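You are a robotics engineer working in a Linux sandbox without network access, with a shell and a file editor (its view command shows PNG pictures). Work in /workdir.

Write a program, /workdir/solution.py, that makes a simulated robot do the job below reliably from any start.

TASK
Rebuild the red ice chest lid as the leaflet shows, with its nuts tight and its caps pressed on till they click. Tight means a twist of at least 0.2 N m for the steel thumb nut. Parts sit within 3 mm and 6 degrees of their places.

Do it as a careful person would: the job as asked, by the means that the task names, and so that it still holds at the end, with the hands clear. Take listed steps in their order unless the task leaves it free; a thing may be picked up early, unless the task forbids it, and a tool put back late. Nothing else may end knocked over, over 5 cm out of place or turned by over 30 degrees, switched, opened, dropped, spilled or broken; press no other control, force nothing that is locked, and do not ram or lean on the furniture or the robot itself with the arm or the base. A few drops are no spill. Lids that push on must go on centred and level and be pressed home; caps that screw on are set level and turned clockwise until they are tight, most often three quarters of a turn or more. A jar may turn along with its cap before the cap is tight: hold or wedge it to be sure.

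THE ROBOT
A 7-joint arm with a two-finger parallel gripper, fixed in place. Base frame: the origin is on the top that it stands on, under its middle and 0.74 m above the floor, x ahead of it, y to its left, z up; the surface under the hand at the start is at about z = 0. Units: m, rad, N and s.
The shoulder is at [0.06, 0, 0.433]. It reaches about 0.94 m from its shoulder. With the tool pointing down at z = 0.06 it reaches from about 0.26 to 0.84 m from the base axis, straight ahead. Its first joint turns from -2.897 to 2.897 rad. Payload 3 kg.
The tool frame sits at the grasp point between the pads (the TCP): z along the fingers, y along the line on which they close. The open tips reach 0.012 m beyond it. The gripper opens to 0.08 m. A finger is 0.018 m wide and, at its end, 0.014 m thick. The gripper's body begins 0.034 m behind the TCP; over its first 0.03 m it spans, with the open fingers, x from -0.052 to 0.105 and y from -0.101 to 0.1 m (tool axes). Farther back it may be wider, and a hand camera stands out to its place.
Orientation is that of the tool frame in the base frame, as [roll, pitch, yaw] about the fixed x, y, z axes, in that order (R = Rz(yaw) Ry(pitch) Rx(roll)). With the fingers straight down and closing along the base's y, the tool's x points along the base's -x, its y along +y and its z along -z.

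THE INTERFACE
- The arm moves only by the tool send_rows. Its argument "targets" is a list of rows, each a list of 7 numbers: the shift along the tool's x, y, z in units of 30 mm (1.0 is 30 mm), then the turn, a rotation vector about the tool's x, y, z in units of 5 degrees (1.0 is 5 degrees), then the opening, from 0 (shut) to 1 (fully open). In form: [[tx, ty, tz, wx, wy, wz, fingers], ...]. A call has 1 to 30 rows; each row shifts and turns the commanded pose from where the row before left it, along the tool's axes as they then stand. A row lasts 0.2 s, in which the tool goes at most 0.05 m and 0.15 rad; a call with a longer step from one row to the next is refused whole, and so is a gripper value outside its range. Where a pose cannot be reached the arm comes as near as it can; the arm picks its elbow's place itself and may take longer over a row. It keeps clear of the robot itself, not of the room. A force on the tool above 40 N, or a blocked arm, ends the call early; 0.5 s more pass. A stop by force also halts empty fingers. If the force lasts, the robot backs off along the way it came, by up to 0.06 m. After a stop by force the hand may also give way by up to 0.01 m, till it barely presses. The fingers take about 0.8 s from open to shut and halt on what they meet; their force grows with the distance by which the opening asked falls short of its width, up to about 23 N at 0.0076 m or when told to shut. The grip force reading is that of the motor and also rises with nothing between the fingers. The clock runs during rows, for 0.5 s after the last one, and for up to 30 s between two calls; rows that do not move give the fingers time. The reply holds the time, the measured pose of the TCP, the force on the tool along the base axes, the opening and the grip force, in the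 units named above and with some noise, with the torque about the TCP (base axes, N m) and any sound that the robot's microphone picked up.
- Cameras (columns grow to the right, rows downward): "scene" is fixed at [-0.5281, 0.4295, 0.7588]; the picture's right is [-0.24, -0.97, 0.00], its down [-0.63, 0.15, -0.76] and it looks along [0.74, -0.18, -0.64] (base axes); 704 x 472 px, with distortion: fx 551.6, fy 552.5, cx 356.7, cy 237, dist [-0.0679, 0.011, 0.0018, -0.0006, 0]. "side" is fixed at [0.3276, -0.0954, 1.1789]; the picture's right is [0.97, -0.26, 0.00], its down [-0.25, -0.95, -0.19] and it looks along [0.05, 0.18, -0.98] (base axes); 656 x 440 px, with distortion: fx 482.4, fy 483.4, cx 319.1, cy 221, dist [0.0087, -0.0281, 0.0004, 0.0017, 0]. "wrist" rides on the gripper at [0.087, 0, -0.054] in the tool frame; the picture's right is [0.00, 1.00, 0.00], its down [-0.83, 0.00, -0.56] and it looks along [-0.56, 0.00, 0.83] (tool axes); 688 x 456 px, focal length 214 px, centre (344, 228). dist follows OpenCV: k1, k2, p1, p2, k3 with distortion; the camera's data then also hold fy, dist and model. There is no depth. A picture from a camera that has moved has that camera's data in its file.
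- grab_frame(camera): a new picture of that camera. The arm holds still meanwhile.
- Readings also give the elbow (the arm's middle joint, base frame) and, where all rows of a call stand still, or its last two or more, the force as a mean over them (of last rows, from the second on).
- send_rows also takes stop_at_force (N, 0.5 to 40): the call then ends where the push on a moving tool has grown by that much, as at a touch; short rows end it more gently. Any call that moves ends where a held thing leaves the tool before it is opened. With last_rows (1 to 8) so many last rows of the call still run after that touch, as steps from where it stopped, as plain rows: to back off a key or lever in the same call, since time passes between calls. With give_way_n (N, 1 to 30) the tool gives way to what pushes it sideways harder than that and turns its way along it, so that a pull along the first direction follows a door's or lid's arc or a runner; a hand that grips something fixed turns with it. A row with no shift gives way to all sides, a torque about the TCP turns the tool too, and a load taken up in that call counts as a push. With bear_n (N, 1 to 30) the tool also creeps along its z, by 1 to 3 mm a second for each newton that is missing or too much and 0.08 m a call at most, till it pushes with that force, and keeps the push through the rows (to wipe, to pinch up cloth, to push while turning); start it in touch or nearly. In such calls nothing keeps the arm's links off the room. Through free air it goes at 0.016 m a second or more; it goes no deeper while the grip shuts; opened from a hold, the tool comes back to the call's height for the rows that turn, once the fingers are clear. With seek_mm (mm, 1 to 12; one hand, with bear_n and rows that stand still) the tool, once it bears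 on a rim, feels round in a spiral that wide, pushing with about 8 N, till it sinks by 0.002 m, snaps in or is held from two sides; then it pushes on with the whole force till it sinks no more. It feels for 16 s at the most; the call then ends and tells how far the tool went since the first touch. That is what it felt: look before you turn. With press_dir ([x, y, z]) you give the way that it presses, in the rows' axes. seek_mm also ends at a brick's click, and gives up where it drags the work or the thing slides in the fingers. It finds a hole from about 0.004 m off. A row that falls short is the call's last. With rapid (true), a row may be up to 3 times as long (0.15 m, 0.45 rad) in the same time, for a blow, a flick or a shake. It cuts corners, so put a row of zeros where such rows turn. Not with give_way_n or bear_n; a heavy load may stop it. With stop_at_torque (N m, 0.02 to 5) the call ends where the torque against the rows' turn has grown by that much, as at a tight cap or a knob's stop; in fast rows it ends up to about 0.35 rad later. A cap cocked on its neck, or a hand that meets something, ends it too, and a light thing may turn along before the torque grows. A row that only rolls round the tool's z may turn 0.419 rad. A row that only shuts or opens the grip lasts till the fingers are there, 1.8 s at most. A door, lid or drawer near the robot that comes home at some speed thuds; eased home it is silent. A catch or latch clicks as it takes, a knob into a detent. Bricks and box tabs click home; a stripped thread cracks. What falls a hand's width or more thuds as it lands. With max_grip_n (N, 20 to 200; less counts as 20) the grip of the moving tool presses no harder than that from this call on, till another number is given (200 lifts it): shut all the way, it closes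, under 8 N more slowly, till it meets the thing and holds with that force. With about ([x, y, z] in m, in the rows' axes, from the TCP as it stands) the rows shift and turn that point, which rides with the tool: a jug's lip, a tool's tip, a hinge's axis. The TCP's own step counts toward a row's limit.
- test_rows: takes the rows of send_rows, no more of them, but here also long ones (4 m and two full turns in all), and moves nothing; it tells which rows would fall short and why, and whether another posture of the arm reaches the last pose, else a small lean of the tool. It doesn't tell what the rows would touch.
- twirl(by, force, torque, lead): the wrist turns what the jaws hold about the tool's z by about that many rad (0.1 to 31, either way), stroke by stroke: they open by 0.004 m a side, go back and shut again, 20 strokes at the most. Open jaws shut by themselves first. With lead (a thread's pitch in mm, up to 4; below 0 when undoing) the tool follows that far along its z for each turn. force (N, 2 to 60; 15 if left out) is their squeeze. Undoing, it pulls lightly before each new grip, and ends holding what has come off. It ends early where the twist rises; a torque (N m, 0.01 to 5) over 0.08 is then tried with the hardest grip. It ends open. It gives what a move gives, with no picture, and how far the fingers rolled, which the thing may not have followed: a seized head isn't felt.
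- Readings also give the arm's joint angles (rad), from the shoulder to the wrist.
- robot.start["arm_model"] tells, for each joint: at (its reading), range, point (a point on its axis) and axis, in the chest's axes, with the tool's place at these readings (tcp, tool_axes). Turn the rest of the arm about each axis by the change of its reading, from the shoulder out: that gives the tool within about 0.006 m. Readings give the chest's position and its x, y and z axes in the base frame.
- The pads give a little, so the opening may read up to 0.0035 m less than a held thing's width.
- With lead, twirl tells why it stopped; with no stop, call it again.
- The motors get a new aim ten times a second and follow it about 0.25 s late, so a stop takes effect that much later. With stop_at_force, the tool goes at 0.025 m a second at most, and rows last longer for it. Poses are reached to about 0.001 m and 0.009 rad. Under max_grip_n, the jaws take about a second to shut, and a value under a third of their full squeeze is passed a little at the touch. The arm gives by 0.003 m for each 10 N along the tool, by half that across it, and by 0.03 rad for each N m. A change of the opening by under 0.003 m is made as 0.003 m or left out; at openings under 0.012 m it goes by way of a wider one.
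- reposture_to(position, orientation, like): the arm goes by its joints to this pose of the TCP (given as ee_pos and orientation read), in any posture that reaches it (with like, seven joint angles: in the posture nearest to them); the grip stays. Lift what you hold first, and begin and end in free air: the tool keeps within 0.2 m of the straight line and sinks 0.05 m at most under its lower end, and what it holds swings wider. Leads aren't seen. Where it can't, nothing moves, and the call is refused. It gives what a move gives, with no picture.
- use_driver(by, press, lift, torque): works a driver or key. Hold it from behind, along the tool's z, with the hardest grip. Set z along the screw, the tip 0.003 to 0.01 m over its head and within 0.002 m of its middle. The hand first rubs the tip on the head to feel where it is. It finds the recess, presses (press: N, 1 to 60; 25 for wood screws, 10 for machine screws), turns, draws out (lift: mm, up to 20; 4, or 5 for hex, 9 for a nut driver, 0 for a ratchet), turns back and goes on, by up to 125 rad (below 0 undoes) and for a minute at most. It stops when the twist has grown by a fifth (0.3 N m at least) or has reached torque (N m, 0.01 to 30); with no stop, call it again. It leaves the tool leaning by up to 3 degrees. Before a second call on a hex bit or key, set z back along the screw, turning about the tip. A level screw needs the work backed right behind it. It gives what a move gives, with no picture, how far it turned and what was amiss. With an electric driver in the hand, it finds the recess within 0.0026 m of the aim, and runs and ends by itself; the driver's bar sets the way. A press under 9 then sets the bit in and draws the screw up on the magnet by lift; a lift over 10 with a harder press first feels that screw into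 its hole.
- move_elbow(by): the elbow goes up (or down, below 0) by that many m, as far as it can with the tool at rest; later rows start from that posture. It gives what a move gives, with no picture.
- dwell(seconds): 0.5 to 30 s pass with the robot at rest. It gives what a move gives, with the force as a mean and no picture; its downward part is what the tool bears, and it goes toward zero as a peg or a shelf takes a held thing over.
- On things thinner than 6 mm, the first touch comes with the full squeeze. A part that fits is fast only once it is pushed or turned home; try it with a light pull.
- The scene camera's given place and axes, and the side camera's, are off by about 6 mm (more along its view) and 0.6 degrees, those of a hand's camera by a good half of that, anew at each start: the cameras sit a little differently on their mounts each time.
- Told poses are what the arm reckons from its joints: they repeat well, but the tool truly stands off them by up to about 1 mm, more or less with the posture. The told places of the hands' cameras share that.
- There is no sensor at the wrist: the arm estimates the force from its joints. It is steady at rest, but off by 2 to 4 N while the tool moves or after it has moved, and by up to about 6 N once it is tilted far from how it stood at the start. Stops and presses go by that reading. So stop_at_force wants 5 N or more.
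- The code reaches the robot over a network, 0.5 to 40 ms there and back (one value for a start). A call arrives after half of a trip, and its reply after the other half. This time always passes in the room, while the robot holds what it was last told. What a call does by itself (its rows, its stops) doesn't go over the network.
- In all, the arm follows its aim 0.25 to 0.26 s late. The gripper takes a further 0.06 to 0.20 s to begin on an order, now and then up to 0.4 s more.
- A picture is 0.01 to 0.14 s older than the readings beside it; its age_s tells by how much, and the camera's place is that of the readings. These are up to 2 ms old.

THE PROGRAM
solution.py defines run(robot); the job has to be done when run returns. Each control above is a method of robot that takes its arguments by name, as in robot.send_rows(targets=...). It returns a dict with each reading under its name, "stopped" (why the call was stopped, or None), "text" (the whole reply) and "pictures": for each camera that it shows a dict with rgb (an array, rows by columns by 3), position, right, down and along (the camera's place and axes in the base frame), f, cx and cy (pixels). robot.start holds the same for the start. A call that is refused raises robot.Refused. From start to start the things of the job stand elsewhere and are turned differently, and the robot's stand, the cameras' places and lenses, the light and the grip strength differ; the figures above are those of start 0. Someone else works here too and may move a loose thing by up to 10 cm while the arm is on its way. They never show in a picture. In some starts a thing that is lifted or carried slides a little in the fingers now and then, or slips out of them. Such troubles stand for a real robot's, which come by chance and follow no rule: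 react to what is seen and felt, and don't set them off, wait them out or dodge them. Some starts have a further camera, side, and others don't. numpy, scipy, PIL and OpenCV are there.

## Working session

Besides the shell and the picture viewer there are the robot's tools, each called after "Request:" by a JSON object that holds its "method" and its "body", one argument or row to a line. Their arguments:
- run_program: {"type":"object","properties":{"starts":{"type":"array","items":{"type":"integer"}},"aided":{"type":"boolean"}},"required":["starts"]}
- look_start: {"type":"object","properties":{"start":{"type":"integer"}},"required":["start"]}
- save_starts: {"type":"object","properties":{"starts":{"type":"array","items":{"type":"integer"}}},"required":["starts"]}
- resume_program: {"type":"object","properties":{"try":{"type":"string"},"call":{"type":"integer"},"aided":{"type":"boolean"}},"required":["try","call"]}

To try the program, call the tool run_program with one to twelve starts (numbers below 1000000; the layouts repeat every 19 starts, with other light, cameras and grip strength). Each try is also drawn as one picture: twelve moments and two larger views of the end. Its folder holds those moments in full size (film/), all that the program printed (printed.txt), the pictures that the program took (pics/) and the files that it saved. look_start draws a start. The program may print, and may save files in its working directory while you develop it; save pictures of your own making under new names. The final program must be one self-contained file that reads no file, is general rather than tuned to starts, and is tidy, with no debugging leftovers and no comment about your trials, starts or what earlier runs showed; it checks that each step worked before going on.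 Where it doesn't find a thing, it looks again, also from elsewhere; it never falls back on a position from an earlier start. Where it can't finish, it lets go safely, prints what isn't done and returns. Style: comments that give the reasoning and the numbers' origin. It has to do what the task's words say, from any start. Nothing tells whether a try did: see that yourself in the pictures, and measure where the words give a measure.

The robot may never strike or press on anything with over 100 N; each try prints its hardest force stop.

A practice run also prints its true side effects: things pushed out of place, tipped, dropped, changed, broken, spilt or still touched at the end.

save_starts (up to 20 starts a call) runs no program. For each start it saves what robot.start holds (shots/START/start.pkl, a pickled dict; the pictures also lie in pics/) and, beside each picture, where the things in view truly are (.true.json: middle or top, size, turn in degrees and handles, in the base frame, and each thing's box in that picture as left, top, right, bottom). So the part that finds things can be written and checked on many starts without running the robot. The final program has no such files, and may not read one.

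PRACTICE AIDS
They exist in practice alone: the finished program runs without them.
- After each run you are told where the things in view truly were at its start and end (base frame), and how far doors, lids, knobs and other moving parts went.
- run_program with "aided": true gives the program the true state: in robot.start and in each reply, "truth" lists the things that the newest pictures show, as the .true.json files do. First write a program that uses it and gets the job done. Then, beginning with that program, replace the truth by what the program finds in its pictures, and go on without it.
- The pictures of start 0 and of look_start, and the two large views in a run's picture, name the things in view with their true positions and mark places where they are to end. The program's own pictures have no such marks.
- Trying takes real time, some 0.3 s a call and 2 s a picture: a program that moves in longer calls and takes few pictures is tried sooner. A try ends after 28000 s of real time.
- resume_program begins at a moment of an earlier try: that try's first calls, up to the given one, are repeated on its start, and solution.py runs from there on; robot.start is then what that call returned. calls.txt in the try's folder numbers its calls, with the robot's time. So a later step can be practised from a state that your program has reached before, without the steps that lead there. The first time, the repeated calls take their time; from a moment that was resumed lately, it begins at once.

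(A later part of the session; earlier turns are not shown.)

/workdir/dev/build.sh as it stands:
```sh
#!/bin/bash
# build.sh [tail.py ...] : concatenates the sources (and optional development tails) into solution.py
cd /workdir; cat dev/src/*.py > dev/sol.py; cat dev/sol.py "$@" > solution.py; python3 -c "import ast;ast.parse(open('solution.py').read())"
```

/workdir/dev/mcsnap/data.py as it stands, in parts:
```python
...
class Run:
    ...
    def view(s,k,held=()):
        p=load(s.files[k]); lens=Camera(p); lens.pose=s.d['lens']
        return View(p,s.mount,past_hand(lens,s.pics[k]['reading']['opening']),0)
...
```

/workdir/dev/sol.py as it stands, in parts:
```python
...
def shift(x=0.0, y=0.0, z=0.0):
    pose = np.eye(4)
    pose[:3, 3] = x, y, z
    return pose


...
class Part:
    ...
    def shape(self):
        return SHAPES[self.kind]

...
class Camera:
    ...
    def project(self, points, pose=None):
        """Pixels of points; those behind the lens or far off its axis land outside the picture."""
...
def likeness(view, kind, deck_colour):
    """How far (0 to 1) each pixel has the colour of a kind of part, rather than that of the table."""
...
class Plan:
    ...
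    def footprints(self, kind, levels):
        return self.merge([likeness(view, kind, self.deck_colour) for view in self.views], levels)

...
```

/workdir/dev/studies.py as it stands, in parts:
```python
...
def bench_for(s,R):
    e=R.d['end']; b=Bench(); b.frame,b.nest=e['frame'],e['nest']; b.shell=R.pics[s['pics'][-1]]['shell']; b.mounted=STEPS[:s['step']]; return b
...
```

```bash
cd /workdir/dev; cat src/70_job.py src/80_run.py | cut -c1-260 | head -420
```

```text
# ---------------------------------------------------------------------------
# The leaflet's steps.
# ---------------------------------------------------------------------------

PITCH = 1 * MM      # of the studs' thread
THREAD = 5.7 * MM   # a nut that rests on its stud has this far to go


@dataclass
class Fit:
    """How a kind of part goes into its seat. Heights are in mm above the seat."""
    touch: float     # it first meets its pocket, stud or posts here,
    short: float     # is let go here,
    entered: float   # or here at the highest;
    face: float      # then the fingertips press on a face this high,
    fingers: float   # this far apart,
    force: float     # with this force (N)


FOAM_FIT, PLATE_FIT = Fit(18, 3.5, 9, 30.5, 20, 6), Fit(17, 0, 4, 8, 12, 8)
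FITS = {"long foam": FOAM_FIT, "short foam": FOAM_FIT, "hinge": PLATE_FIT, "latch": PLATE_FIT,
        "nut": Fit(9, THREAD / MM, 8, 18, 12, 11), "liner": Fit(17, 0, 12, 31, 0, 10), "cap": Fit(13, 3, 8, 17, 0, 25)}


class Job:
    def __init__(self, robot):
        self.bench = Bench()
        self.arm = Arm(robot, self.bench.obstacles)
        self.eyes = Eyes(self.arm, self.bench)
        self.hands = Hands(self.arm, self.bench, self.eyes)

    # -- planning --

    def placed(self, seat):
        """The part in its seat, in the base frame."""
        return seat.within(self.bench.shell)

    def plan_mount(self, seat, held_pose, grip):
        """The cheapest Way that brings a part, held like this, to where it is let go; or None."""
        pose, prices = self.placed(seat).pose @ shift(z=FITS[seat.kind].short * MM), 0.0
        places = [pose @ turn(z=yaw) for yaw in np.arange(0, 2 * np.pi - 0.01, PERIOD[seat.kind] or 15 * DEG)]
        if seat.kind == "nut":   # only an upright hand with 40 degrees of room can turn it
            if held_pose[2, 2] > -0.99:
                return None
            boxes, opening = self.bench.obstacles(), grip.width + 8 * MM
            postures, costs = self.arm.postures([[place @ inverse(held_pose)] for place in places], opening, boxes)
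            rooms = [sum(self.arm.rolling_room(q, opening, boxes)) if np.isfinite(cost) else 0
                     for q, cost in zip(postures, costs)]
            prices = np.array([8 / min(room, 29) if room >= 4 else np.inf for room in rooms])
        return self.hands.plan_place(places, Part(seat.kind, held_pose), grip, prices)

    def onward(self, seat):
        """For Hands.plan_pick: what it costs to get to a seat with a part in a grip."""
        known = {}

        def cost(grip):
            key = tuple((grip.held if PERIOD[seat.kind] else grip.held[:, 2:]).round(3).ravel())
            if key not in known:
                way = self.plan_mount(seat, grip.held, grip)
                known[key] = way.cost if way else Hands.REGRIP
            return known[key]
        return cost

    def hardship(self, shell):
        """The cost of the worst seat, were the shell in this pose."""
        bench, worst = self.bench, 0.0
        before = bench.shell, bench.mounted, bench.loose
        try:
            for count, seat in enumerate(STEPS):
                bench.shell, bench.mounted, bench.loose = shell, STEPS[:count], []
                onward, best = self.onward(seat), Hands.REGRIP
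                for grip in sorted(grips_for(seat.kind), key=lambda grip: grip.price):
                    if best > max(worst, grip.price + 0.5) and grip.price < 3:
                        best = min(best, grip.price + onward(grip))
                note("hardship", seat.kind, round(best, 1))
                worst = max(worst, best)
                if worst >= Hands.REGRIP:
                    break
        finally:
            bench.shell, bench.mounted, bench.loose = before
        return worst

    def onward_to(self, kind, places, prices=0.0):
        """For Hands.plan_pick: what it costs to set the whole shell or lid down in one of the places."""
        def cost(grip):
            way = self.hands.plan_place(places, Part(kind, grip.held), grip, prices)
            return way.cost if way else Hands.REGRIP
        return cost

    def choose_site(self):
        """A place for the shell where the hand gets at every seat, with the fewest parts in the way."""
        bench = self.bench
        places = self.hands.free_places("shell", np.arange(0, 360, 45) * DEG, bench.obstacles(*bench.loose), 0.02)
        work = carry(places, np.c_[np.vstack([STUDS, POSTS]), np.full(7, 0.1)])
        cramped = np.min([box.distance(work) for box in bench.furniture() + STAND], (0, 2))
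        stretch = np.abs(np.linalg.norm(work[..., :2] - AXIS, axis=-1) - 0.5).max(1)
        brink = carry(inverse(bench.frame), work)[..., 1].min(1) - bench.bounds[1]
        spots = np.array([part.pose[:3, 3] for part in bench.loose])
        sizes = np.array([part.shape.radius for part in bench.loose])
        blocking = np.array([Part("shell", place).box(0.015).distance(spots) < sizes for place in places])
        price = (blocking @ (1 + 20 * sizes) + 60 * np.maximum(0, 0.125 - cramped) + 60 * np.maximum(0, stretch - 0.18)
                 + 40 * np.maximum(0, 0.12 - brink) + np.linalg.norm(places[:, :2, 3] - bench.nest[:2, 3], axis=1))
        home = self.onward_to("lid", *self.landings())
        loose, bench.loose = bench.loose, []
        try:
            for place in places[np.argsort(price)[:20]]:
                moves = ((Part("shell", bench.nest), self.onward_to("shell", [place])), (Part("lid", place), home))
                reaches = (self.hands.plan_pick(*move) for move in moves)
                note("site", (inverse(bench.frame) @ place)[:2, 3], heading(inverse(bench.frame) @ place) / DEG)
                if all(reach and reach.way.cost < Hands.REGRIP for reach in reaches) and self.hardship(place) < 4:
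                    return place
        finally:
            bench.loose = loose
        raise Trouble("there is no place where the arm can work on the shell")

    def plan_push(self, side):
        """The Way by which the shut fingers push the lid into its nest from a side, or None.

        `side` is a unit vector in the nest's frame. The fingertips pass just over the 12 mm cleat,
        from 45 mm out to 2 mm beyond where the opposite cleat stops the lid.
        """
        bench, paths = self.bench, []
        inward, outward = np.arctan2(-side[1], -side[0]) / DEG, bench.nest[:3, :3] @ side
        for along, (yaw, tilt) in product((0, -20, 20), ((0, 30), (0, 15), (0, 0), (0, 43), (180, 0), (180, -15))):
            lead = TIP * abs(np.sin(tilt * DEG)) + FINGER * np.cos(tilt * DEG)
            x, y, _ = side * (SHELL_SIZE + lead - 3 * MM) / MM + np.cross(side, (0, 0, along))
            end = bench.nest @ Grip(x, y, 15, inward + yaw, 0, 0, tilt).pose
            paths.append([shift(*outward * 0.045 + (0, 0, Hands.LIFT)) @ end, shift(*outward * 0.045) @ end, end])
        boxes = bench.furniture() + [box for seat in STEPS for box in seat.within(bench.nest @ shift(z=0.016)).boxes()]
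        postures, costs = self.arm.postures(paths, 0, boxes)
        costs += 100 * np.maximum(0, 12 * MM - self.arm.hand_gap(np.array(paths)[:, -1], 0, [], table=False))
        best = np.argmin(costs + np.arange(len(costs)) / 20)
        return Way(costs[best], np.array(paths[best]), postures[best]) if np.isfinite(costs[best]) else None

    def landings(self):
        """Places, with prices, in which the lid rests on two cleats and can be pushed off them."""
        xs, ys = ([sign for sign in (-1, 1) if self.plan_push(sign * axis)] for axis in np.eye(3)[:2])
        offsets = np.array([(x * off, y * off, 9) for x, y, off in product(xs, ys, (8, 16, 26))]).reshape(-1, 3) * MM
        return [self.bench.nest @ shift(*offset) for offset in offsets], 10 * np.abs(offsets[:, 0])

    # -- fetching --

    def plan_fetch(self, kind, onward):
        """For Hands.take: the cheapest Reach for a part of a kind; or None, after a step toward one."""
        bench, eyes = self.bench, self.eyes
        if kind in WHOLE:
            return self.hands.plan_any([Part(kind, bench.shell, 1.0)], onward)
        if not bench.listed(kind):
            eyes.sort_out(kind)
        if not bench.listed(kind):
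            self.arm.set_fingers(WIDE)
            eyes.survey([])
            eyes.take_stock([kind])
        if not bench.listed(kind):
            for part in bench.loose:
                part.doubt()
            raise Trouble(f"no {kind} was found")
        return self.hands.plan_any(bench.listed(kind)[:bench.wanted(kind)], onward)

    def fetch(self, seat):
        """Get a part into the hand, in a grip that serves for its seat; gives the Way there."""
        hands = self.hands
        hands.clear(lambda part: part.awry)
        for _ in range(4):
            onward = self.onward(seat)
            hands.take(lambda: self.plan_fetch(seat.kind, onward))
            if not hands.grip.rough and (way := self.plan_mount(seat, self.bench.held.pose, hands.grip)):
                return way
            hands.put_aside(onward)
            for part in [part for part in self.bench.loose if part.awry and self.placed(seat).box(0.1).distance(part.middle) < 0]:
                self.bench.discard(part)   # it may bar the seat only because it was seen amiss
            self.eyes.round_up()
        raise Trouble(f"the {seat.kind}'s seat is out of reach")

    # -- mounting --

    def line_up(self, seat, way):
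        """Bring the held part over its seat, and give the correction that a last picture asks for."""
        bench, hands = self.bench, self.hands
        for again in (False, True):
            hands.bring(way)
            shell = bench.shell_in(self.eyes.snap(), self.placed(seat).pose[:3, 3])
            if shell is not None:
                return way, shell @ inverse(bench.shell)
            if again or seat.kind == "liner":   # it hides most of the shell, which was measured just before
                return way, np.eye(4)
            hands.carefully(hands.back_out())
            self.eyes.follow_shell()
            if not (way := self.plan_mount(seat, bench.held.pose, hands.grip)):
                raise Trouble(f"the {seat.kind}'s seat is out of reach")

    def insert(self, kind, goal):
        """Lower the held part into its seat; if it catches, push harder and then feel for the way in."""
        arm, hands, fit = self.arm, self.hands, FITS[kind]

        def height():
            hands.carefully()
            note("down", (arm.pose[:3, 3] - goal[:3, 3]) / MM)
            return (arm.pose[2, 3] - goal[2, 3]) / MM

        above = min((fit.touch - fit.short + 4) * MM, arm.aim[2, 3] - goal[2, 3])
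        hands.carefully(arm.move(shift(z=above) @ goal, step=0.015))
        end = goal if kind == "cap" or "foam" in kind else shift(z=-1.5 * MM) @ goal
        arm.move(end, step=0.003, stop_at_force=Hands.TOUCH)
        if height() > 1.5:
            arm.move(shift(z=2 * MM) @ arm.aim)
            arm.move(end, step=0.003, stop_at_force=10)
        for radius in (3, 6):
            if height() > 2:
                arm.call("send_rows", targets=[[0] * 6 + [arm.fingers / WIDE]] * 5, bear_n=10, seek_mm=radius,
                         press_dir=(-arm.pose[2, :3]).tolist())
                arm.aim = arm.pose
        # A round part that has gone 7 mm aside has slid down beside its stud or post.
        if not -6 < height() < fit.entered - fit.short or (not PERIOD[kind] and apart(arm.pose, goal) > 7 * MM):
            raise Trouble(f"the {kind} did not go into its seat")

    def press(self, part, snaps=-1):
        """Press on a part with the fingertips; gives how far it stands above its seat, in mm.

        It is pressed harder once more if it stands high, or if no more than `snaps` have been heard.
        """
        arm, fit = self.arm, FITS[part.kind]
        top = carry(part.pose, [(0, 0, fit.face * MM)])[0]
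        lowest = carry(arm.aim, [(-FINGER * np.clip(arm.aim[2, 0] / 0.1, -1, 1), 0, TIP)])[0]
        room = max(part.shape.height, fit.touch * MM) + (fit.entered + 3 - fit.face) * MM
        clear = shift(z=top[2] + room - lowest[2]) @ arm.aim
        # As near the middle of the face as the robot's stand allows.
        starts = np.array([shift(*(top - lowest)[:2] * share) @ clear for share in (1, 0.75, 0.5, 0.25, 0)])
        gaps = arm.hand_gap(shift(z=-room - 2 * MM) @ starts[:-1], fit.fingers * MM, [], table=False)
        start = starts[np.argmax(np.append(gaps > 3 * MM, True))]
        if fit is PLATE_FIT and apart(start, starts[0]) > 2.5 * MM:
            return 0.0   # a fingertip would land on the stud; the plate's nut will bring it down
        goal = shift(z=-room) @ start
        arm.move(clear)
        arm.set_fingers(fit.fingers * MM)
        arm.move(start)
        for force in (fit.force, 1.4 * fit.force):
            # The arm gives by 0.3 mm for each newton, so the rows have to aim that much deeper.
            arm.move(shift(z=-(0.4 * force - 0.4) * MM) @ goal, step=0.002, stop_at_force=force)
            height = (arm.pose[2, 3] - goal[2, 3]) / MM
            note("pressed", (arm.pose[:3, 3] - goal[:3, 3]) / MM)
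            if height < 1.8 and arm.snaps > snaps:
                break
        arm.move(start, clear)
        arm.set_fingers(self.hands.grip.width + 8 * MM)
        return height

    def turning_room(self, opening):
        """How far the hand can roll back and forth round a nut, 290 degrees in all at most."""
        arm, step, ends = self.arm, 10 * DEG, []
        for way, count in zip((-1, 1), arm.rolling_room(arm.joints, opening, self.bench.obstacles())):
            low, high = 0, count + 1   # the robot knows best where its own body stops it
            while high - low > 1:
                middle = count if high > count else (low + high) // 2
                low, high = (middle, high) if arm.can_roll(way * middle * step) else (low, middle)
            ends.append(way * low * step)
        excess = max(0, ends[1] - ends[0] - 290 * DEG)
        return ends[0] + excess / 2, ends[1] - excess / 2

    def shell_turned(self, stud):
        """Whether a new picture shows the shell turned clockwise about a stud."""
        bench, view, pivot = self.bench, self.eyes.snap(), shift(*stud)
        for angle in np.arange(0, -22, -7) * DEG:
            fit = EdgeFit([view], bench.shell_edges, pivot @ turn(z=angle) @ inverse(pivot) @ bench.shell,
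                          (2 * MM, 2 * MM, 0.5 * MM, 0, 0, 4 * DEG), bright=True, pivot=pivot)
            if fit.support > 0.7 and fit.count > 15:
                note("turned", round(fit.support, 2), fit.count, heading(inverse(bench.shell) @ fit.pose) / DEG)
                if heading(inverse(bench.shell) @ fit.pose) > -2.5 * DEG:
                    return False
                bench.shell = shift(z=-fit.pose[2, 3]) @ fit.pose
                return True
        note("turned?", round(fit.support, 2), fit.count)
        return False

    def screw_down(self, goal, way_left):
        """Turn a nut, which has `way_left` to its seat, stroke by stroke until it is tight.

        It seats after 5.7 to 7 turns, as the thread takes up to a turn to catch. From then on the
        fingers slip on it, at 0.3 to 0.5 N m, or a shell that stands free turns along, at about as
        much. Such a shell is therefore watched after every 10 degrees of the last turns.
        """
        arm, hands, bench = self.arm, self.hands, self.bench
        opening, start = hands.grip.width + 8 * MM, arm.aim
        back, forth = self.turning_room(opening)
        note("room", back / DEG, forth / DEG)
        if forth - back < 25 * DEG:
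            arm.vain.append(goal)
            raise Trouble("the hand has no room to turn the nut")
        hands.hold(None)
        free, nearly = apart(bench.shell, bench.nest) > 0.02, THREAD / PITCH - 0.3
        angle, turns, twists, tight = 0.0, (THREAD - way_left) / PITCH, 0, False

        def roll_to(target, sink=0.0, **options):
            nonlocal angle
            stopped = arm.roll(target - angle, sink, **options)
            if stopped:   # rows turn one way only, so the angle lies between the two ends
                low = min(angle, target) - 0.3
                target = low + (heading(inverse(start) @ arm.aim) - low) % (2 * np.pi)
            angle = target
            return stopped

        for _ in range(150):
            arm.set_fingers(opening)
            roll_to(back, arm.aim[2, 3] - goal[2, 3] + min(turns * PITCH, THREAD - 1 * MM))
            hands.shut("nut")
            if not hands.feels("nut", hands.grip):
                bench.strays.append(Part("nut", shift(*arm.pose[:3, 3])))
                raise Trouble("the nut came off its stud")
            stopped = None
            while angle < forth - 1 * DEG and not (stopped or tight):
                before, step = angle, max(10 * DEG, (nearly - turns) * 2 * np.pi) if free else np.inf
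                stopped = roll_to(min(forth, angle + step), stop_at_torque=0.3)
                turns += (angle - before) / (2 * np.pi)
                tight = free and (stopped or turns > nearly) and self.shell_turned(goal[:3, 3])
            # The joints' friction can pass for a twist in one stroke, and a weak grip may never show one.
            twists = twists + 1 if stopped else 0
            note("turns", round(turns, 2), twists)
            if tight or (turns > nearly + 1.6 and twists > 1) or turns > nearly + 3:
                break
        else:
            raise Trouble("the nut would not turn")
        arm.set_fingers(opening)
        roll_to(0.0)

    def is_seated(self, seat, views):
        """Whether the pictures show the part in its seat, to the task's 3 mm and 6 degrees."""
        bench, part = self.bench, self.placed(seat)
        deck = Box(SHELL_SIZE * (-1, -1, 0), SHELL_SIZE - (0, 0, 1 * MM), bench.shell)
        fit = fit_part(views, part, 4 * MM, [deck])
        change = inverse(part.pose) @ fit.pose
        note("verify", seat.kind, round(fit.support, 2), fit.count, change[:2, 3] / MM, heading(change) / DEG)
        return fit.support > 0.45 and fit.count > 15 and apart(fit.pose, part.pose) < 3 * MM and abs(heading(change)) < 6 * DEG

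    def confirm(self, seat):
        """Count a part as mounted if pictures show it so. Nuts and caps have been felt and heard."""
        bench, eyes = self.bench, self.eyes
        bench.mounted.append(seat)
        self.arm.set_fingers(WIDE)
        views = self.persist(eyes.follow_shell, 2)
        spot = self.placed(seat).middle
        if PERIOD[seat.kind] and not (self.is_seated(seat, views)
                                      or self.is_seated(seat, eyes.look_round(spot, spot[None], (0.12, 0.12)))):
            bench.mounted.remove(seat)
            bench.strays.append(self.placed(seat))
            raise Trouble(f"the {seat.kind} does not show in its seat")
        eyes.portraits = views

    def install(self, seat, way):
        arm, hands, snaps = self.arm, self.hands, self.arm.snaps
        way, change = self.line_up(seat, way)
        goal, part = change @ way.poses[-1], self.placed(seat).within(change)
        self.insert(seat.kind, goal)
        part.pose[:2, 3] += (arm.pose[:2, 3] - goal[:2, 3]) * (apart(arm.pose, goal) > 1.5 * MM)
        if seat.kind == "nut":
            start = arm.aim
            self.screw_down(goal, THREAD)
            if 1.8 < (height := self.press(part)) < 8:
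                arm.move(start)
                self.screw_down(goal, min(height * MM, THREAD))
                height = self.press(part)
        else:
            hands.let_go()
            height = self.press(part, snaps if seat.kind == "cap" else -1)
        hands.back_out()
        if not (arm.snaps > snaps or abs(height) < 1.8 if seat.kind == "cap" else abs(height) < 3):
            self.bench.strays.append(part)
            raise Trouble(f"the {seat.kind} stands {height:.0f} mm off its seat")

    def fell_into(self, seat):
        """Whether a part that was found after some trouble lies in the seat after all."""
        pose = self.placed(seat).pose
        for part in self.bench.loose if PERIOD[seat.kind] else ():
            if part.kind == seat.kind and min(differ(part.pose @ turn(z=k * PERIOD[seat.kind]), pose) for k in (0, 1)) < 7 * MM:
                self.bench.loose.remove(part)
                return True
        return False

    # -- moving the whole --

    def move_whole(self, kind, places, prices=0.0):
        """Carry the shell or the lid to the handiest of the places; gives that place."""
        hands = self.hands
        hands.take(lambda: self.plan_fetch(kind, self.onward_to(kind, places, prices)))
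        way = hands.plan_place(places, self.bench.held, hands.grip, prices)
        if way is None:
            raise Trouble(f"the {kind}'s place is out of reach")
        hands.set_down(way, Part(kind, places[way.choice]))
        return places[way.choice]

    def push_home(self, landing):
        """Push the lid off the two cleats that it has landed on, and see that it lies in its nest."""
        arm, hands, bench = self.arm, self.hands, self.bench
        offset = (inverse(bench.nest) @ landing)[:3, 3]
        arm.set_fingers(0)
        for axis in (1, 0):
            way = self.plan_push(np.sign(offset) * np.eye(3)[axis])
            if way is None:
                raise Trouble("the lid cannot be pushed into its nest")
            arm.travel(way.poses[0], way.posture)
            hands.way_out = list(way.poses[-2::-1])
            if arm.move(way.poses[1], stop_at_force=10):
                raise Trouble("the fingers did not get down beside the lid")
            arm.move(way.poses[2], step=0.004, stop_at_force=18)
            hands.back_out()
        arm.set_fingers(WIDE)
        views = self.eyes.look_round((*bench.nest[:2, 3], DECK), carry(bench.nest, RIM[::4, 0]), (0.17, 0.17))
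        fit = EdgeFit(views, bench.shell_edges, bench.nest, (2.5 * MM, 2.5 * MM, 0, 0, 0, 1 * DEG), bright=True)
        note("home", round(fit.support, 2), fit.count, fit.change * fit.spread / MM)
        if fit.support < 0.48 or differ(fit.pose, bench.nest) > 4 * MM:   # a lid left on a cleat gets 0.36 at most
            raise Trouble("the lid does not lie in its nest")
        bench.shell = bench.nest

    # -- the job as a whole --

    def recover(self, trouble):
        """Get the hand free and empty, and look for whatever has gone astray."""
        arm, hands, bench, eyes = self.arm, self.hands, self.bench, self.eyes
        if held := bench.held:
            hands.shut(held.kind)
            if not hands.feels(held.kind, hands.grip):
```

```bash
cd /workdir/dev; cat t_h7.py; cat t_hinge6.py; cat data.py; cat mk_resume.py; grep -n "#" ../runs/029_start141/log.txt | cut -c1-220 | head -60
```

```text
from studies import *
R=Run('029_start141'); ims=[]
def crop(k,p,half=0.04):
    v=R.view(k); p=np.array(p); c=v.project(p[None])[0]; h=half*v.focal[0]/np.linalg.norm(v.eye-p); s=160/h
    im=cv2.warpAffine(v.rgb,np.array([[s,0,160-s*c[0]],[0,s,160-s*c[1]]]),(320,320),flags=cv2.INTER_CUBIC)
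    im=(255*(1.8*im/255).clip(0,1)**0.8).astype(np.uint8)[...,::-1].copy(); cv2.putText(im,str(k),(5,20),0,0.6,(0,255,255),2); return im
ims=[crop(k,(0.365,-0.191,0.004)) for k in (3,4,5)]+[crop(k,(0.5246,-0.033,0.03)) for k in (22,23,24)]+[crop(k,(0.655,-0.247,0.022)) for k in (26,27,28,60,61,62)]
cv2.imwrite('plan.png',np.vstack([np.hstack(ims[i:i+3]) for i in range(0,len(ims),3)]))
s=dict(pics=[3,4,5],step=4); b=bench_for(s,R); views=[R.view(k) for k in (3,4,5)]; boxes=b.shell_boxes()
g=list(ways_to_lie('hinge',np.array([0.364,-0.19,0.006]),0.01,[TABLE]+b.cleats()+boxes)); print(len(g))
p=fit_stray(views,'hinge',g,0.01,boxes,R.deck); print(p.merit,p.pose.round(3),p.middle)
up, down = sorted((p.pose, p.pose @ shift(z=8 * MM) @ turn(y=np.pi)), key=lambda pose: -pose[2, 2])
strip = carry(up, lattice((-21, -18, -15, 15, 18, 21), range(12, 30), (9.5,)) * MM)
for view in views:
    t=sample(view.tones, view.project(strip).reshape(6, -1, 2))[..., 1].mean(0); print(round(unit(view.eye - strip[0]) @ up[:3, 1],2),((t-t[0])*100).round())
pickle.dump(p.pose,open('h7.pkl','wb'))
from studies import *
H=pickle.load(open('hinges2.pkl','rb')); runs={}; o=[]
for name,k,pose,sup in H:
    R=runs.get(name) or Run(name); runs[name]=R; view=R.view(k); face_up=pose
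    strip = carry(face_up, lattice(range(17, 23), (-21, -18, -15, 15, 18, 21), (9.5,))[:, (1, 0, 2)] * MM)
    if view.shows(strip, STAND).all() and unit(view.eye - strip[0]) @ face_up[:3, 1] < 0.2:
        o.append((round(float(np.ptp(sample(view.tones, view.project(strip).reshape(6, 6, 2))[..., 1].mean(1))),2),'FLIP' if sup==0 else '',int(by_its_groove([view],Part('hinge',pose))[2,2])))
print(sorted(o)[:20])
import sys,pickle,glob,time; sys.path.insert(0,'/workdir/dev')
from sol import *
from cam import save,load
np.set_printoptions(suppress=True,precision=2,linewidth=170)
KIND={'long foam block':'long foam','short foam block':'short foam','lid liner':'liner','hinge leaf':'hinge','latch catch':'latch','steel thumb nut':'nut','press cap':'cap'}
def survey(run):
    d=pickle.load(open(run+'/survey.pkl','rb')); V=[]; T={}
    for p,tr,op,pose in d['log']:
        lens=Camera(p); lens.pose=d['lens']; V.append(View(p,d['mount'],past_hand(lens,op),0))
        for t in tr or []: T[(t['name'],tuple(np.round(t['centre'],2)))]=t
    d['views']=V; d['truth']=list(T.values())
    b=Bench(); b.settle(d['shell'],V,np.log(d['deck'][0]/d['deck'][1])); d['bench']=b
    return d
def tool_pose(r):
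    T=shift(*r['ee_pos']); T[:3,:3]=Rotation.from_euler('xyz',r['orientation']).as_matrix(); return T
class Run:
    def __init__(s,name):
        s.dir='/workdir/runs/'+name; s.name=name; s.d=pickle.load(open(s.dir+'/state.pkl','rb')); s.pics=s.d['pics']
        s.files=sorted(glob.glob(s.dir+'/pics/*_wrist.png'),key=lambda f:int(f.split('/')[-1].split('_')[0]))[1:]
        s.mount=s.d['mount']; s.deck=s.d['deck']
    def view(s,k,held=()):
        p=load(s.files[k]); lens=Camera(p); lens.pose=s.d['lens']
        return View(p,s.mount,past_hand(lens,s.pics[k]['reading']['opening']),0)
    def tool(s,k): return tool_pose(s.pics[k]['reading'])
    def truth(s,k): return [t for t in s.pics[k]['truth'] or [] if t['name'] in KIND]
def true_pose(t):
    kind=KIND[t['name']]; b=Part(kind,np.eye(4)).box()
    return shift(*t['centre'][:2],t['foot_top_z'][0])@turn(z=t['yaw']*DEG)@shift(-b.frame[0,3],-b.frame[1,3],0)
"""mk_resume.py UPTO RUN:k ... : a tail that goes on from trouble k of a run, up to step UPTO"""
import sys,pickle,base64,zlib,numpy as np
states={}
for a in sys.argv[2:]:
    name,k=a.split(':'); d=pickle.load(open(f'/workdir/runs/{name}/state.pkl','rb')); s=d['troubles'][int(k)]
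    st=pickle.load(open(f'/workdir/shots/{name.split("start")[1]}/start.pkl','rb'))
    states[a]=dict(s,mount=d['mount'],deck=d['deck'],arm_model=st['arm_model'],chest=st['chest position'])
    print(a,'call',s['n'],s['why'][:70],'mounted',len(s['mounted']))
blob=base64.b64encode(zlib.compress(pickle.dumps(states))).decode()
open('/workdir/dev/tail_resume.py','w').write(f'''

def run(robot, _plain=run):
    import pickle, zlib, base64
    states = pickle.loads(zlib.decompress(base64.b64decode("{blob}")))
    r = robot.dwell(seconds=0.5)
    s = min(states.values(), key=lambda s: np.linalg.norm(np.subtract(s["reading"]["ee_pos"], r["ee_pos"])))
    robot.start = dict(r, arm_model=s["arm_model"], pictures=robot.grab_frame(camera="wrist")["pictures"], **{{"chest position": s["chest"]}})
    def rebuild(job):
        b, e = job.bench, job.eyes
        b.frame, b.nest, b.shell, b.leaflet, b.bounds = (s[x] for x in ("frame", "nest", "shell", "leaflet", "bounds"))
        b.wood = np.unpackbits(s["wood"]).reshape(len(b.LINE), -1).astype(bool)
        b.loose = [Part(*p) for p in s["loose"]]; b.mounted = [STEPS[i] for i in s["mounted"]]
        b.strays = [Part(*p, 1.0) for p in s["strays"]] + ([Part(*s["held"], 1.0).within(job.arm.pose)] if s["held"] else [])
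        e.mount, e.deck_colour = s["mount"], s["deck"]
        b.reserved.append(Part("lid", b.nest).box(0.04))
        job.arm.fingers = job.arm.opening
        job.arm.move(job.arm.aim @ shift(z=-0.03))
        job.persist(lambda: job.recover(Trouble()))
        e.portraits = job.persist(e.follow_shell)
        for seat in STEPS[:{sys.argv[1]}]:
            job.mount(seat)
    Job.rebuild = rebuild
    _plain(robot)
''')
4:# change [0.18 0.   0.03] 0.0
11:# spot [ 0.36 -0.19  0.01] 0.82
18:# studied hinge [ 365.33 -190.56    6.83] 0.83 tilt 4.669379907794397
23:# follow 0.89 252 [-0.11 -0.12] -0.0693084143119219
24:# ===== long foam cpu 45
25:# ===== short foam cpu 45
26:# ===== short foam cpu 45
27:# ===== long foam cpu 45
28:# ===== hinge cpu 45
29:# pick hinge at [302. 195.   0.] cost 1.1 price 0.0 lean 0  
34:# inspect [('hinge', np.float64(0.91), np.int64(182)), ('hinge', np.float64(0.44), np.int64(91)), ('latch', np.float64(0.44), np.int64(81)), ('latch', np.float64(0.64), np.int64(122))] [0.98 1.11 0.  ]
35:# pick hinge at [301.9  196.48   0.  ] cost 1.1 price 0.7 lean 0  
39:# inspect [('hinge', np.float64(0.93), np.int64(189))] [-0.1   0.34  0.  ]
43:# last look 0.78 141 [ 0.35 -0.65  0.  ]
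52:# shell 1.0 61 [-1.12  0.02 -0.01 -0.23]
55:# down [-0.15  0.09  0.1 ]
56:# down [-0.15  0.09  0.1 ]
57:# down [-0.15  0.09  0.1 ]
58:# down [-0.15  0.09  0.1 ]
65:# pressed [ 0.75 -0.04  0.1 ]
74:# follow 0.93 244 [0.23 0.41] -0.008506596568933673
75:# verify hinge 0.78 289 [-0.71  1.5 ] -0.2595948266986321
76:# ===== hinge cpu 50
77:# pick hinge at [  75.79 -137.75    0.  ] cost 1.9 price 1.5 lean 0  
81:# inspect [('hinge', np.float64(0.8), np.int64(160))] [-1.58 -0.25  0.  ]
85:# last look 0.43 86 [-0.48 -0.89  0.  ]
92:# shell 0.98 47 [-0.84  0.5  -0.48  4.12]
95:# down [-0.19 -0.36  0.2 ]
96:# down [-0.19 -0.36  0.2 ]
97:# down [-0.19 -0.36  0.2 ]
98:# down [-0.19 -0.36  0.2 ]
105:# pressed [-0.11 -0.06  3.7 ]
107:# pressed [-0.01  0.24  3.6 ]
111:##  the hinge stands 4 mm off its seat; trying again
118:# change [ 0.36 -0.18  0.05] 0.59
125:# studied hinge [ 371.96 -167.77   25.7 ] 0.0 tilt 86.5693749015034
126:# change [ 0.53 -0.04  0.03] 0.32
133:# studied hinge [524.58 -32.83  29.64] 0.74 tilt 175.73269108454943
134:# pick hinge at [83.9  78.36 35.03] cost 16.4 price 2.3 lean 27 rough awry
138:# inspect [('hinge', np.float64(0.71), np.int64(149))] [-1.43 -1.57  0.  ]
159:# spot [ 0.81 -0.44  0.01] 0.27
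168:# studied hinge [ 821.19 -444.16   27.63] 0.03 tilt 88.46767605186628
169:# spot [ 0.86 -0.07  0.01] 0.25
177:# studied hinge [845.39 -77.82  25.54] 0.01 tilt 81.34999154951879
178:# spot [ 0.87 -0.05  0.01] 0.23
186:# studied hinge [866.04 -59.31   2.05] 0.0 tilt 180.0
194:# change [ 0.36 -0.18  0.05] 0.6
201:# studied hinge [ 357.76 -167.28   23.46] 0.0 tilt 91.25252316468499
202:# change [ 0.41 -0.19  0.03] 0.15
209:# studied hinge [ 417.49 -179.89   24.31] 0.25 tilt 88.24990569108434
210:# change [0.19 0.   0.05] 0.1
220:# studied hinge [176.07   7.06   2.05] 0.0 tilt 180.0
245:# spot [ 0.54 -0.72  0.01] 0.29
254:# studied hinge [ 534.05 -730.48    2.05] 0.21 tilt 180.0
255:# spot [ 0.64 -0.26  0.01] 0.21
263:# studied hinge [ 648.23 -251.53   18.  ] 0.05 tilt 33.811132230992406
264:# spot [ 0.46 -0.64  0.01] 0.19
270:# inspect [('latch', np.float64(0.85), np.int64(308)), ('hinge', np.float64(0.39), np.int64(147)), ('hinge', np.float64(0.49), np.int64(199)), ('latch', np.float64(0.59), np.int64(242))] [0.99 0.1  0.  ]
294:# listed [('liner', [0.234, 0.198], 0.87), ('latch', [0.697, -0.133], 1.0), ('nut', [0.576, -0.274], 0.82), ('nut', [0.751, -0.267], 0.78), ('nut', [0.818, -0.061], 0.73), ('cap', [0.568, -0.186], 0.71), ('cap', [0.7
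296:# inspect [('cap', 0.0, 0), ('nut', 0.0, 0)] [0. 0. 0.]
```

```bash
cd /workdir/dev; bash build.sh tail_log.py tail_run.py 2>/dev/null || (cd /workdir; bash dev/build.sh dev/tail_log.py dev/tail_run.py); cat studies.py; cat > t_h8.py <<'EOF'
from studies import *
R=Run('029_start141')
s=dict(pics=[26,27,28],step=4); b=bench_for(s,R); views=[R.view(k) for k in (26,27,28)]
plan=b.plan(views,R.deck,shift(0.655,-0.247,0),0.2)
ims=[cv2.resize((255*plan.footprints('hinge',(z,))).astype(np.uint8),None,fx=2.5,fy=2.5) for z in (0.004,0.011,0.022)]
top=np.hstack(ims); top=cv2.cvtColor(top,cv2.COLOR_GRAY2BGR)
def crop(k,p,half=0.05,like=False):
    v=R.view(k); p=np.array(p); c=v.project(p[None])[0]; h=half*v.focal[0]/np.linalg.norm(v.eye-p); s=125/h
    src=v.rgb if not like else np.repeat(255*likeness(v,'hinge',R.deck)[...,None],3,2)/1.8
    im=cv2.warpAffine(src,np.array([[s,0,125-s*c[0]],[0,s,125-s*c[1]]]),(250,250),flags=cv2.INTER_CUBIC)
    im=(255*(1.8*im/255).clip(0,1)**0.8).astype(np.uint8)[...,::-1].copy(); cv2.putText(im,str(k),(5,20),0,0.6,(0,255,255),2); return im
rows=[np.hstack([crop(k,(0.655,-0.247,0.022),like=l) for k in (26,27,28,60,61,62)]) for l in (0,1)]
top=cv2.copyMakeBorder(top,0,0,0,max(0,1500-top.shape[1]),0)[:,:1500]
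cv2.imwrite('plan.png',np.vstack([top]+rows))
EOF
python3 t_h8.py
```

```text
"""All recorded studies: (run, kind, pics, middle, merit, tilt, step, next line)."""
from data import *
import re,os
def all_studies():
    out=[]
    for d in sorted(glob.glob('/workdir/runs/02[2-9]_start*')+glob.glob('/workdir/runs/03*_start*')):
        if not os.path.exists(d+'/state.pkl'): continue
        name=os.path.basename(d); lines=open(d+'/log.txt').read().split('\n'); ks=[]; step=-1; spot=None; since=[]
        for i,line in enumerate(lines):
            if 'grab_frame pic' in line: since.append(int(line.split()[-1]))
            if line.startswith('# ====='): step+=1
            if line.startswith(('# spot','# change')): since=[]
            m=re.match(r'# studied (.*) \[(.*)\] (\S+) tilt (\S+)',line)
            if m and len(since)>=2:
                nxt=next((l for l in lines[i+1:] if l.startswith(('# studied','# inspect','## '))),'')
                out.append(dict(run=name,kind=m[1],pics=since[-3:],middle=np.array(m[2].split(),float)*MM,merit=float(m[3]),tilt=float(m[4]),step=max(step,0),nxt=nxt[2:40]))
    return out
def bench_for(s,R):
    e=R.d['end']; b=Bench(); b.frame,b.nest=e['frame'],e['nest']; b.shell=R.pics[s['pics'][-1]]['shell']; b.mounted=STEPS[:s['step']]; return b
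if __name__=='__main__':
    for i,s in enumerate(all_studies()): print(i,s['run'],s['kind'],s['pics'],(s['middle']/MM).round().astype(int),s['merit'],round(s['tilt']),s['nxt'])Traceback (most recent call last):
  File "/workdir/dev/t_h8.py", line 4, in <module>
    plan=b.plan(views,R.deck,shift(0.655,-0.247,0),0.2)
  File "/workdir/dev/sol.py", line 1477, in plan
    right, near, far = self.bounds
    ^^^^^^^^^^^^^^^^
TypeError: cannot unpack non-iterable NoneType object
```

View /workdir/dev/plan.png

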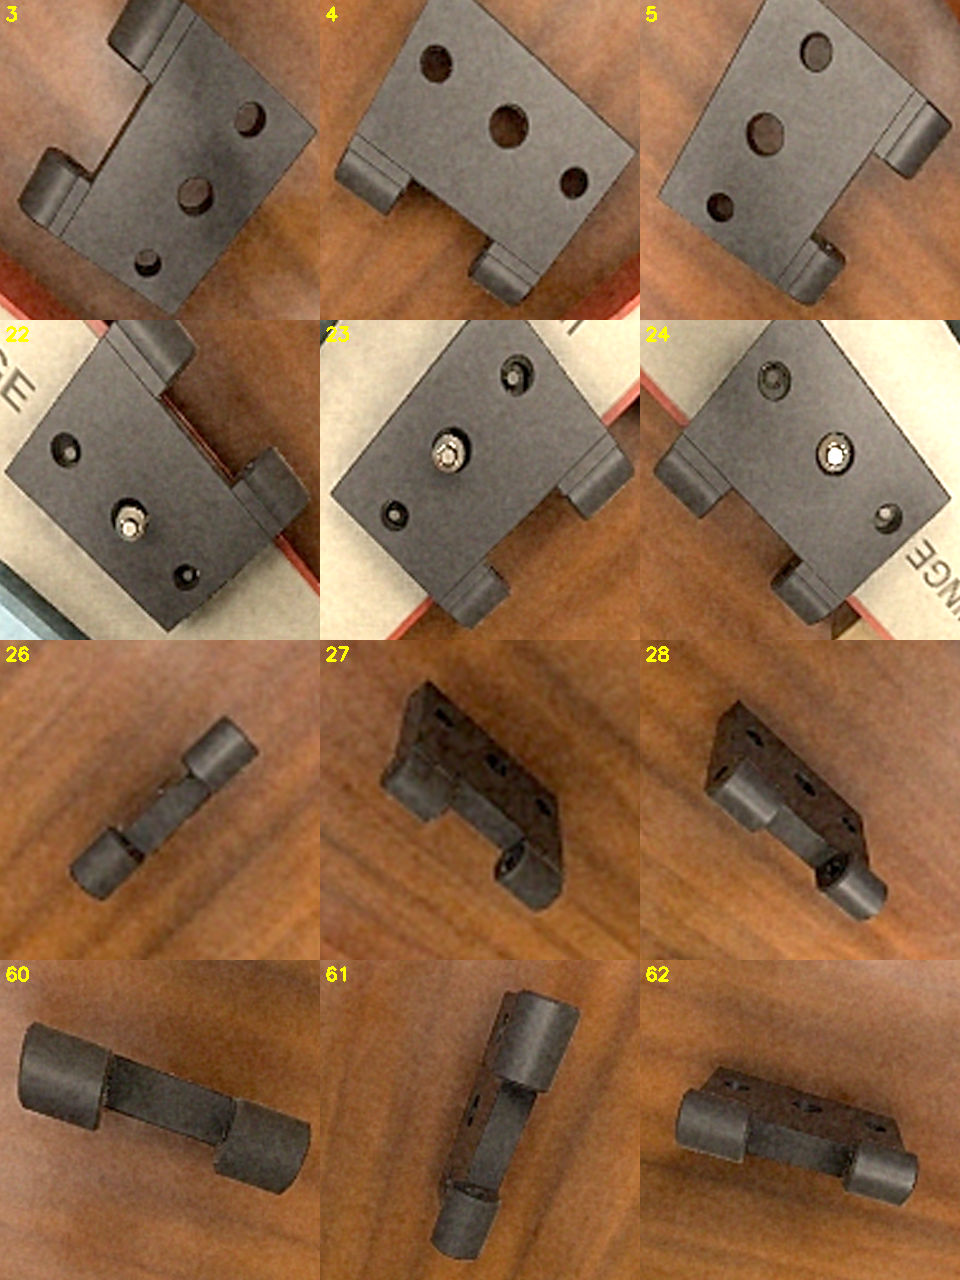

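```bash
cd /workdir/dev; sed -i "s/b.frame,b.nest=e\['frame'\],e\['nest'\];/b.frame,b.nest,b.bounds,b.leaflet=e['frame'],e['nest'],e['bounds'],e['leaflet'];/" studies.py; python3 t_h8.py; sed -n 1,243p src/30_shapes.py | grep -n -A22 '"hinge":' | head -80
```

```text
158:    "hinge": Shape([block(-25, 25, -13, 20, 0, 8), drum(6, -25, -11.5, KNUCKLE), drum(6, 11.5, 25, KNUCKLE)],
159-                   MOUNTING_HOLES),
160-    "latch": Shape([block(-26, 26, -24, 13, 0, 8), block(-12.5, 12.5, -29, -24, 0, 10),
161-                    block(-12.5, 12.5, -35, -24, 10, 15)], MOUNTING_HOLES),
162-    "nut": Shape([drum(12.1, 8, 18), drum(8, 0, 8)], holes(18, (3.2, 0, 0))),
163-    "liner": Shape([block(-141, 141, -47, 47, 0, 4, 6), block(-115.5, 115.5, -52.7, 52.7, 0, 14.6, 6),
164-                    block(-35, 35, -8.7, 8.7, 14.6, 31, 4)], holes(4, *[(3.8, *post / MM) for post in POSTS])),
165-    "cap": Shape([drum(8.75, 0, 17)]),
166-    # For carrying: the bare shell, built round its two middle pockets, and the finished lid.
167-    "shell": Shape([block(-148, 148, 33, 98, 0, 26), block(-148, 148, -98, -33, 0, 26), block(-8, 8, -33, 33, 0, 26),
168-                    block(-148, -51, -33, 33, 0, 26), block(51, 148, -33, 33, 0, 26)]
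169-                   + [block(x - 3, x + 3, y - 3, y + 3, 26, 43) for x, y in np.vstack([STUDS, POSTS]) / MM]),
170-    "lid": Shape([block(-148, 148, -98, 98, 0, 26), block(-141, 141, -53, 53, 26, 41), block(-35, 35, -8.7, 8.7, 41, 57),
171-                  block(-110, 110, 64, 108, 26, 38), block(-26, 26, -112, -64, 26, 41)]
172-                 + [block(x - 12, x + 12, y - 12, y + 12, 34, 52) for x, y in STUDS / MM]
173-                 + [block(x - 9, x + 9, y - 9, y + 9, 30, 47) for x, y in POSTS / MM]),
174-}
175-WHOLE = ("shell", "lid")
176:NEEDED = {"long foam": 2, "short foam": 2, "hinge": 2, "latch": 1, "nut": 3, "liner": 1, "cap": 4}
177-# Kinds that may be taken for each other from afar, the large ones first.
178-RIVALS = (("liner",), ("long foam", "short foam"), ("hinge", "latch"), ("nut", "cap"))
179-# The turn after which a part looks the same.
180:PERIOD = {"long foam": np.pi, "short foam": np.pi, "hinge": 2 * np.pi, "latch": 2 * np.pi, "liner": np.pi,
181-          "nut": 0, "cap": 0, "shell": 2 * np.pi, "lid": 2 * np.pi}
182-# The heights at which a part shows its footprint. Steel sides mirror the wood: only tops count.
183:LEVELS = {"long foam": (0.003, 0.029), "short foam": (0.003, 0.029), "hinge": (0.002, 0.008), "latch": (0.008,),
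184-          "liner": (0.001, 0.014), "nut": (0.018,), "cap": (0.004, 0.017)}
185-
186-
187-def rivals_of(kind):
188-    return next(rivals for rivals in RIVALS if kind in rivals)
189-
190-
191-@dataclass(eq=False)
192-class Part:
193-    kind: str
194-    pose: np.ndarray
195-    merit: float = 0.0   # how well it matched its pattern from afar; 1 once it was checked from close by
196-    rival: "Part" = None   # what else it might then have been, with the lead in merit that this had
197-
198-    @property
199-    def shape(self):
200-        return SHAPES[self.kind]
201-
202-    @property
203-    def middle(self):
204-        return carry(self.pose, [self.shape.middle])[0]
205-
```

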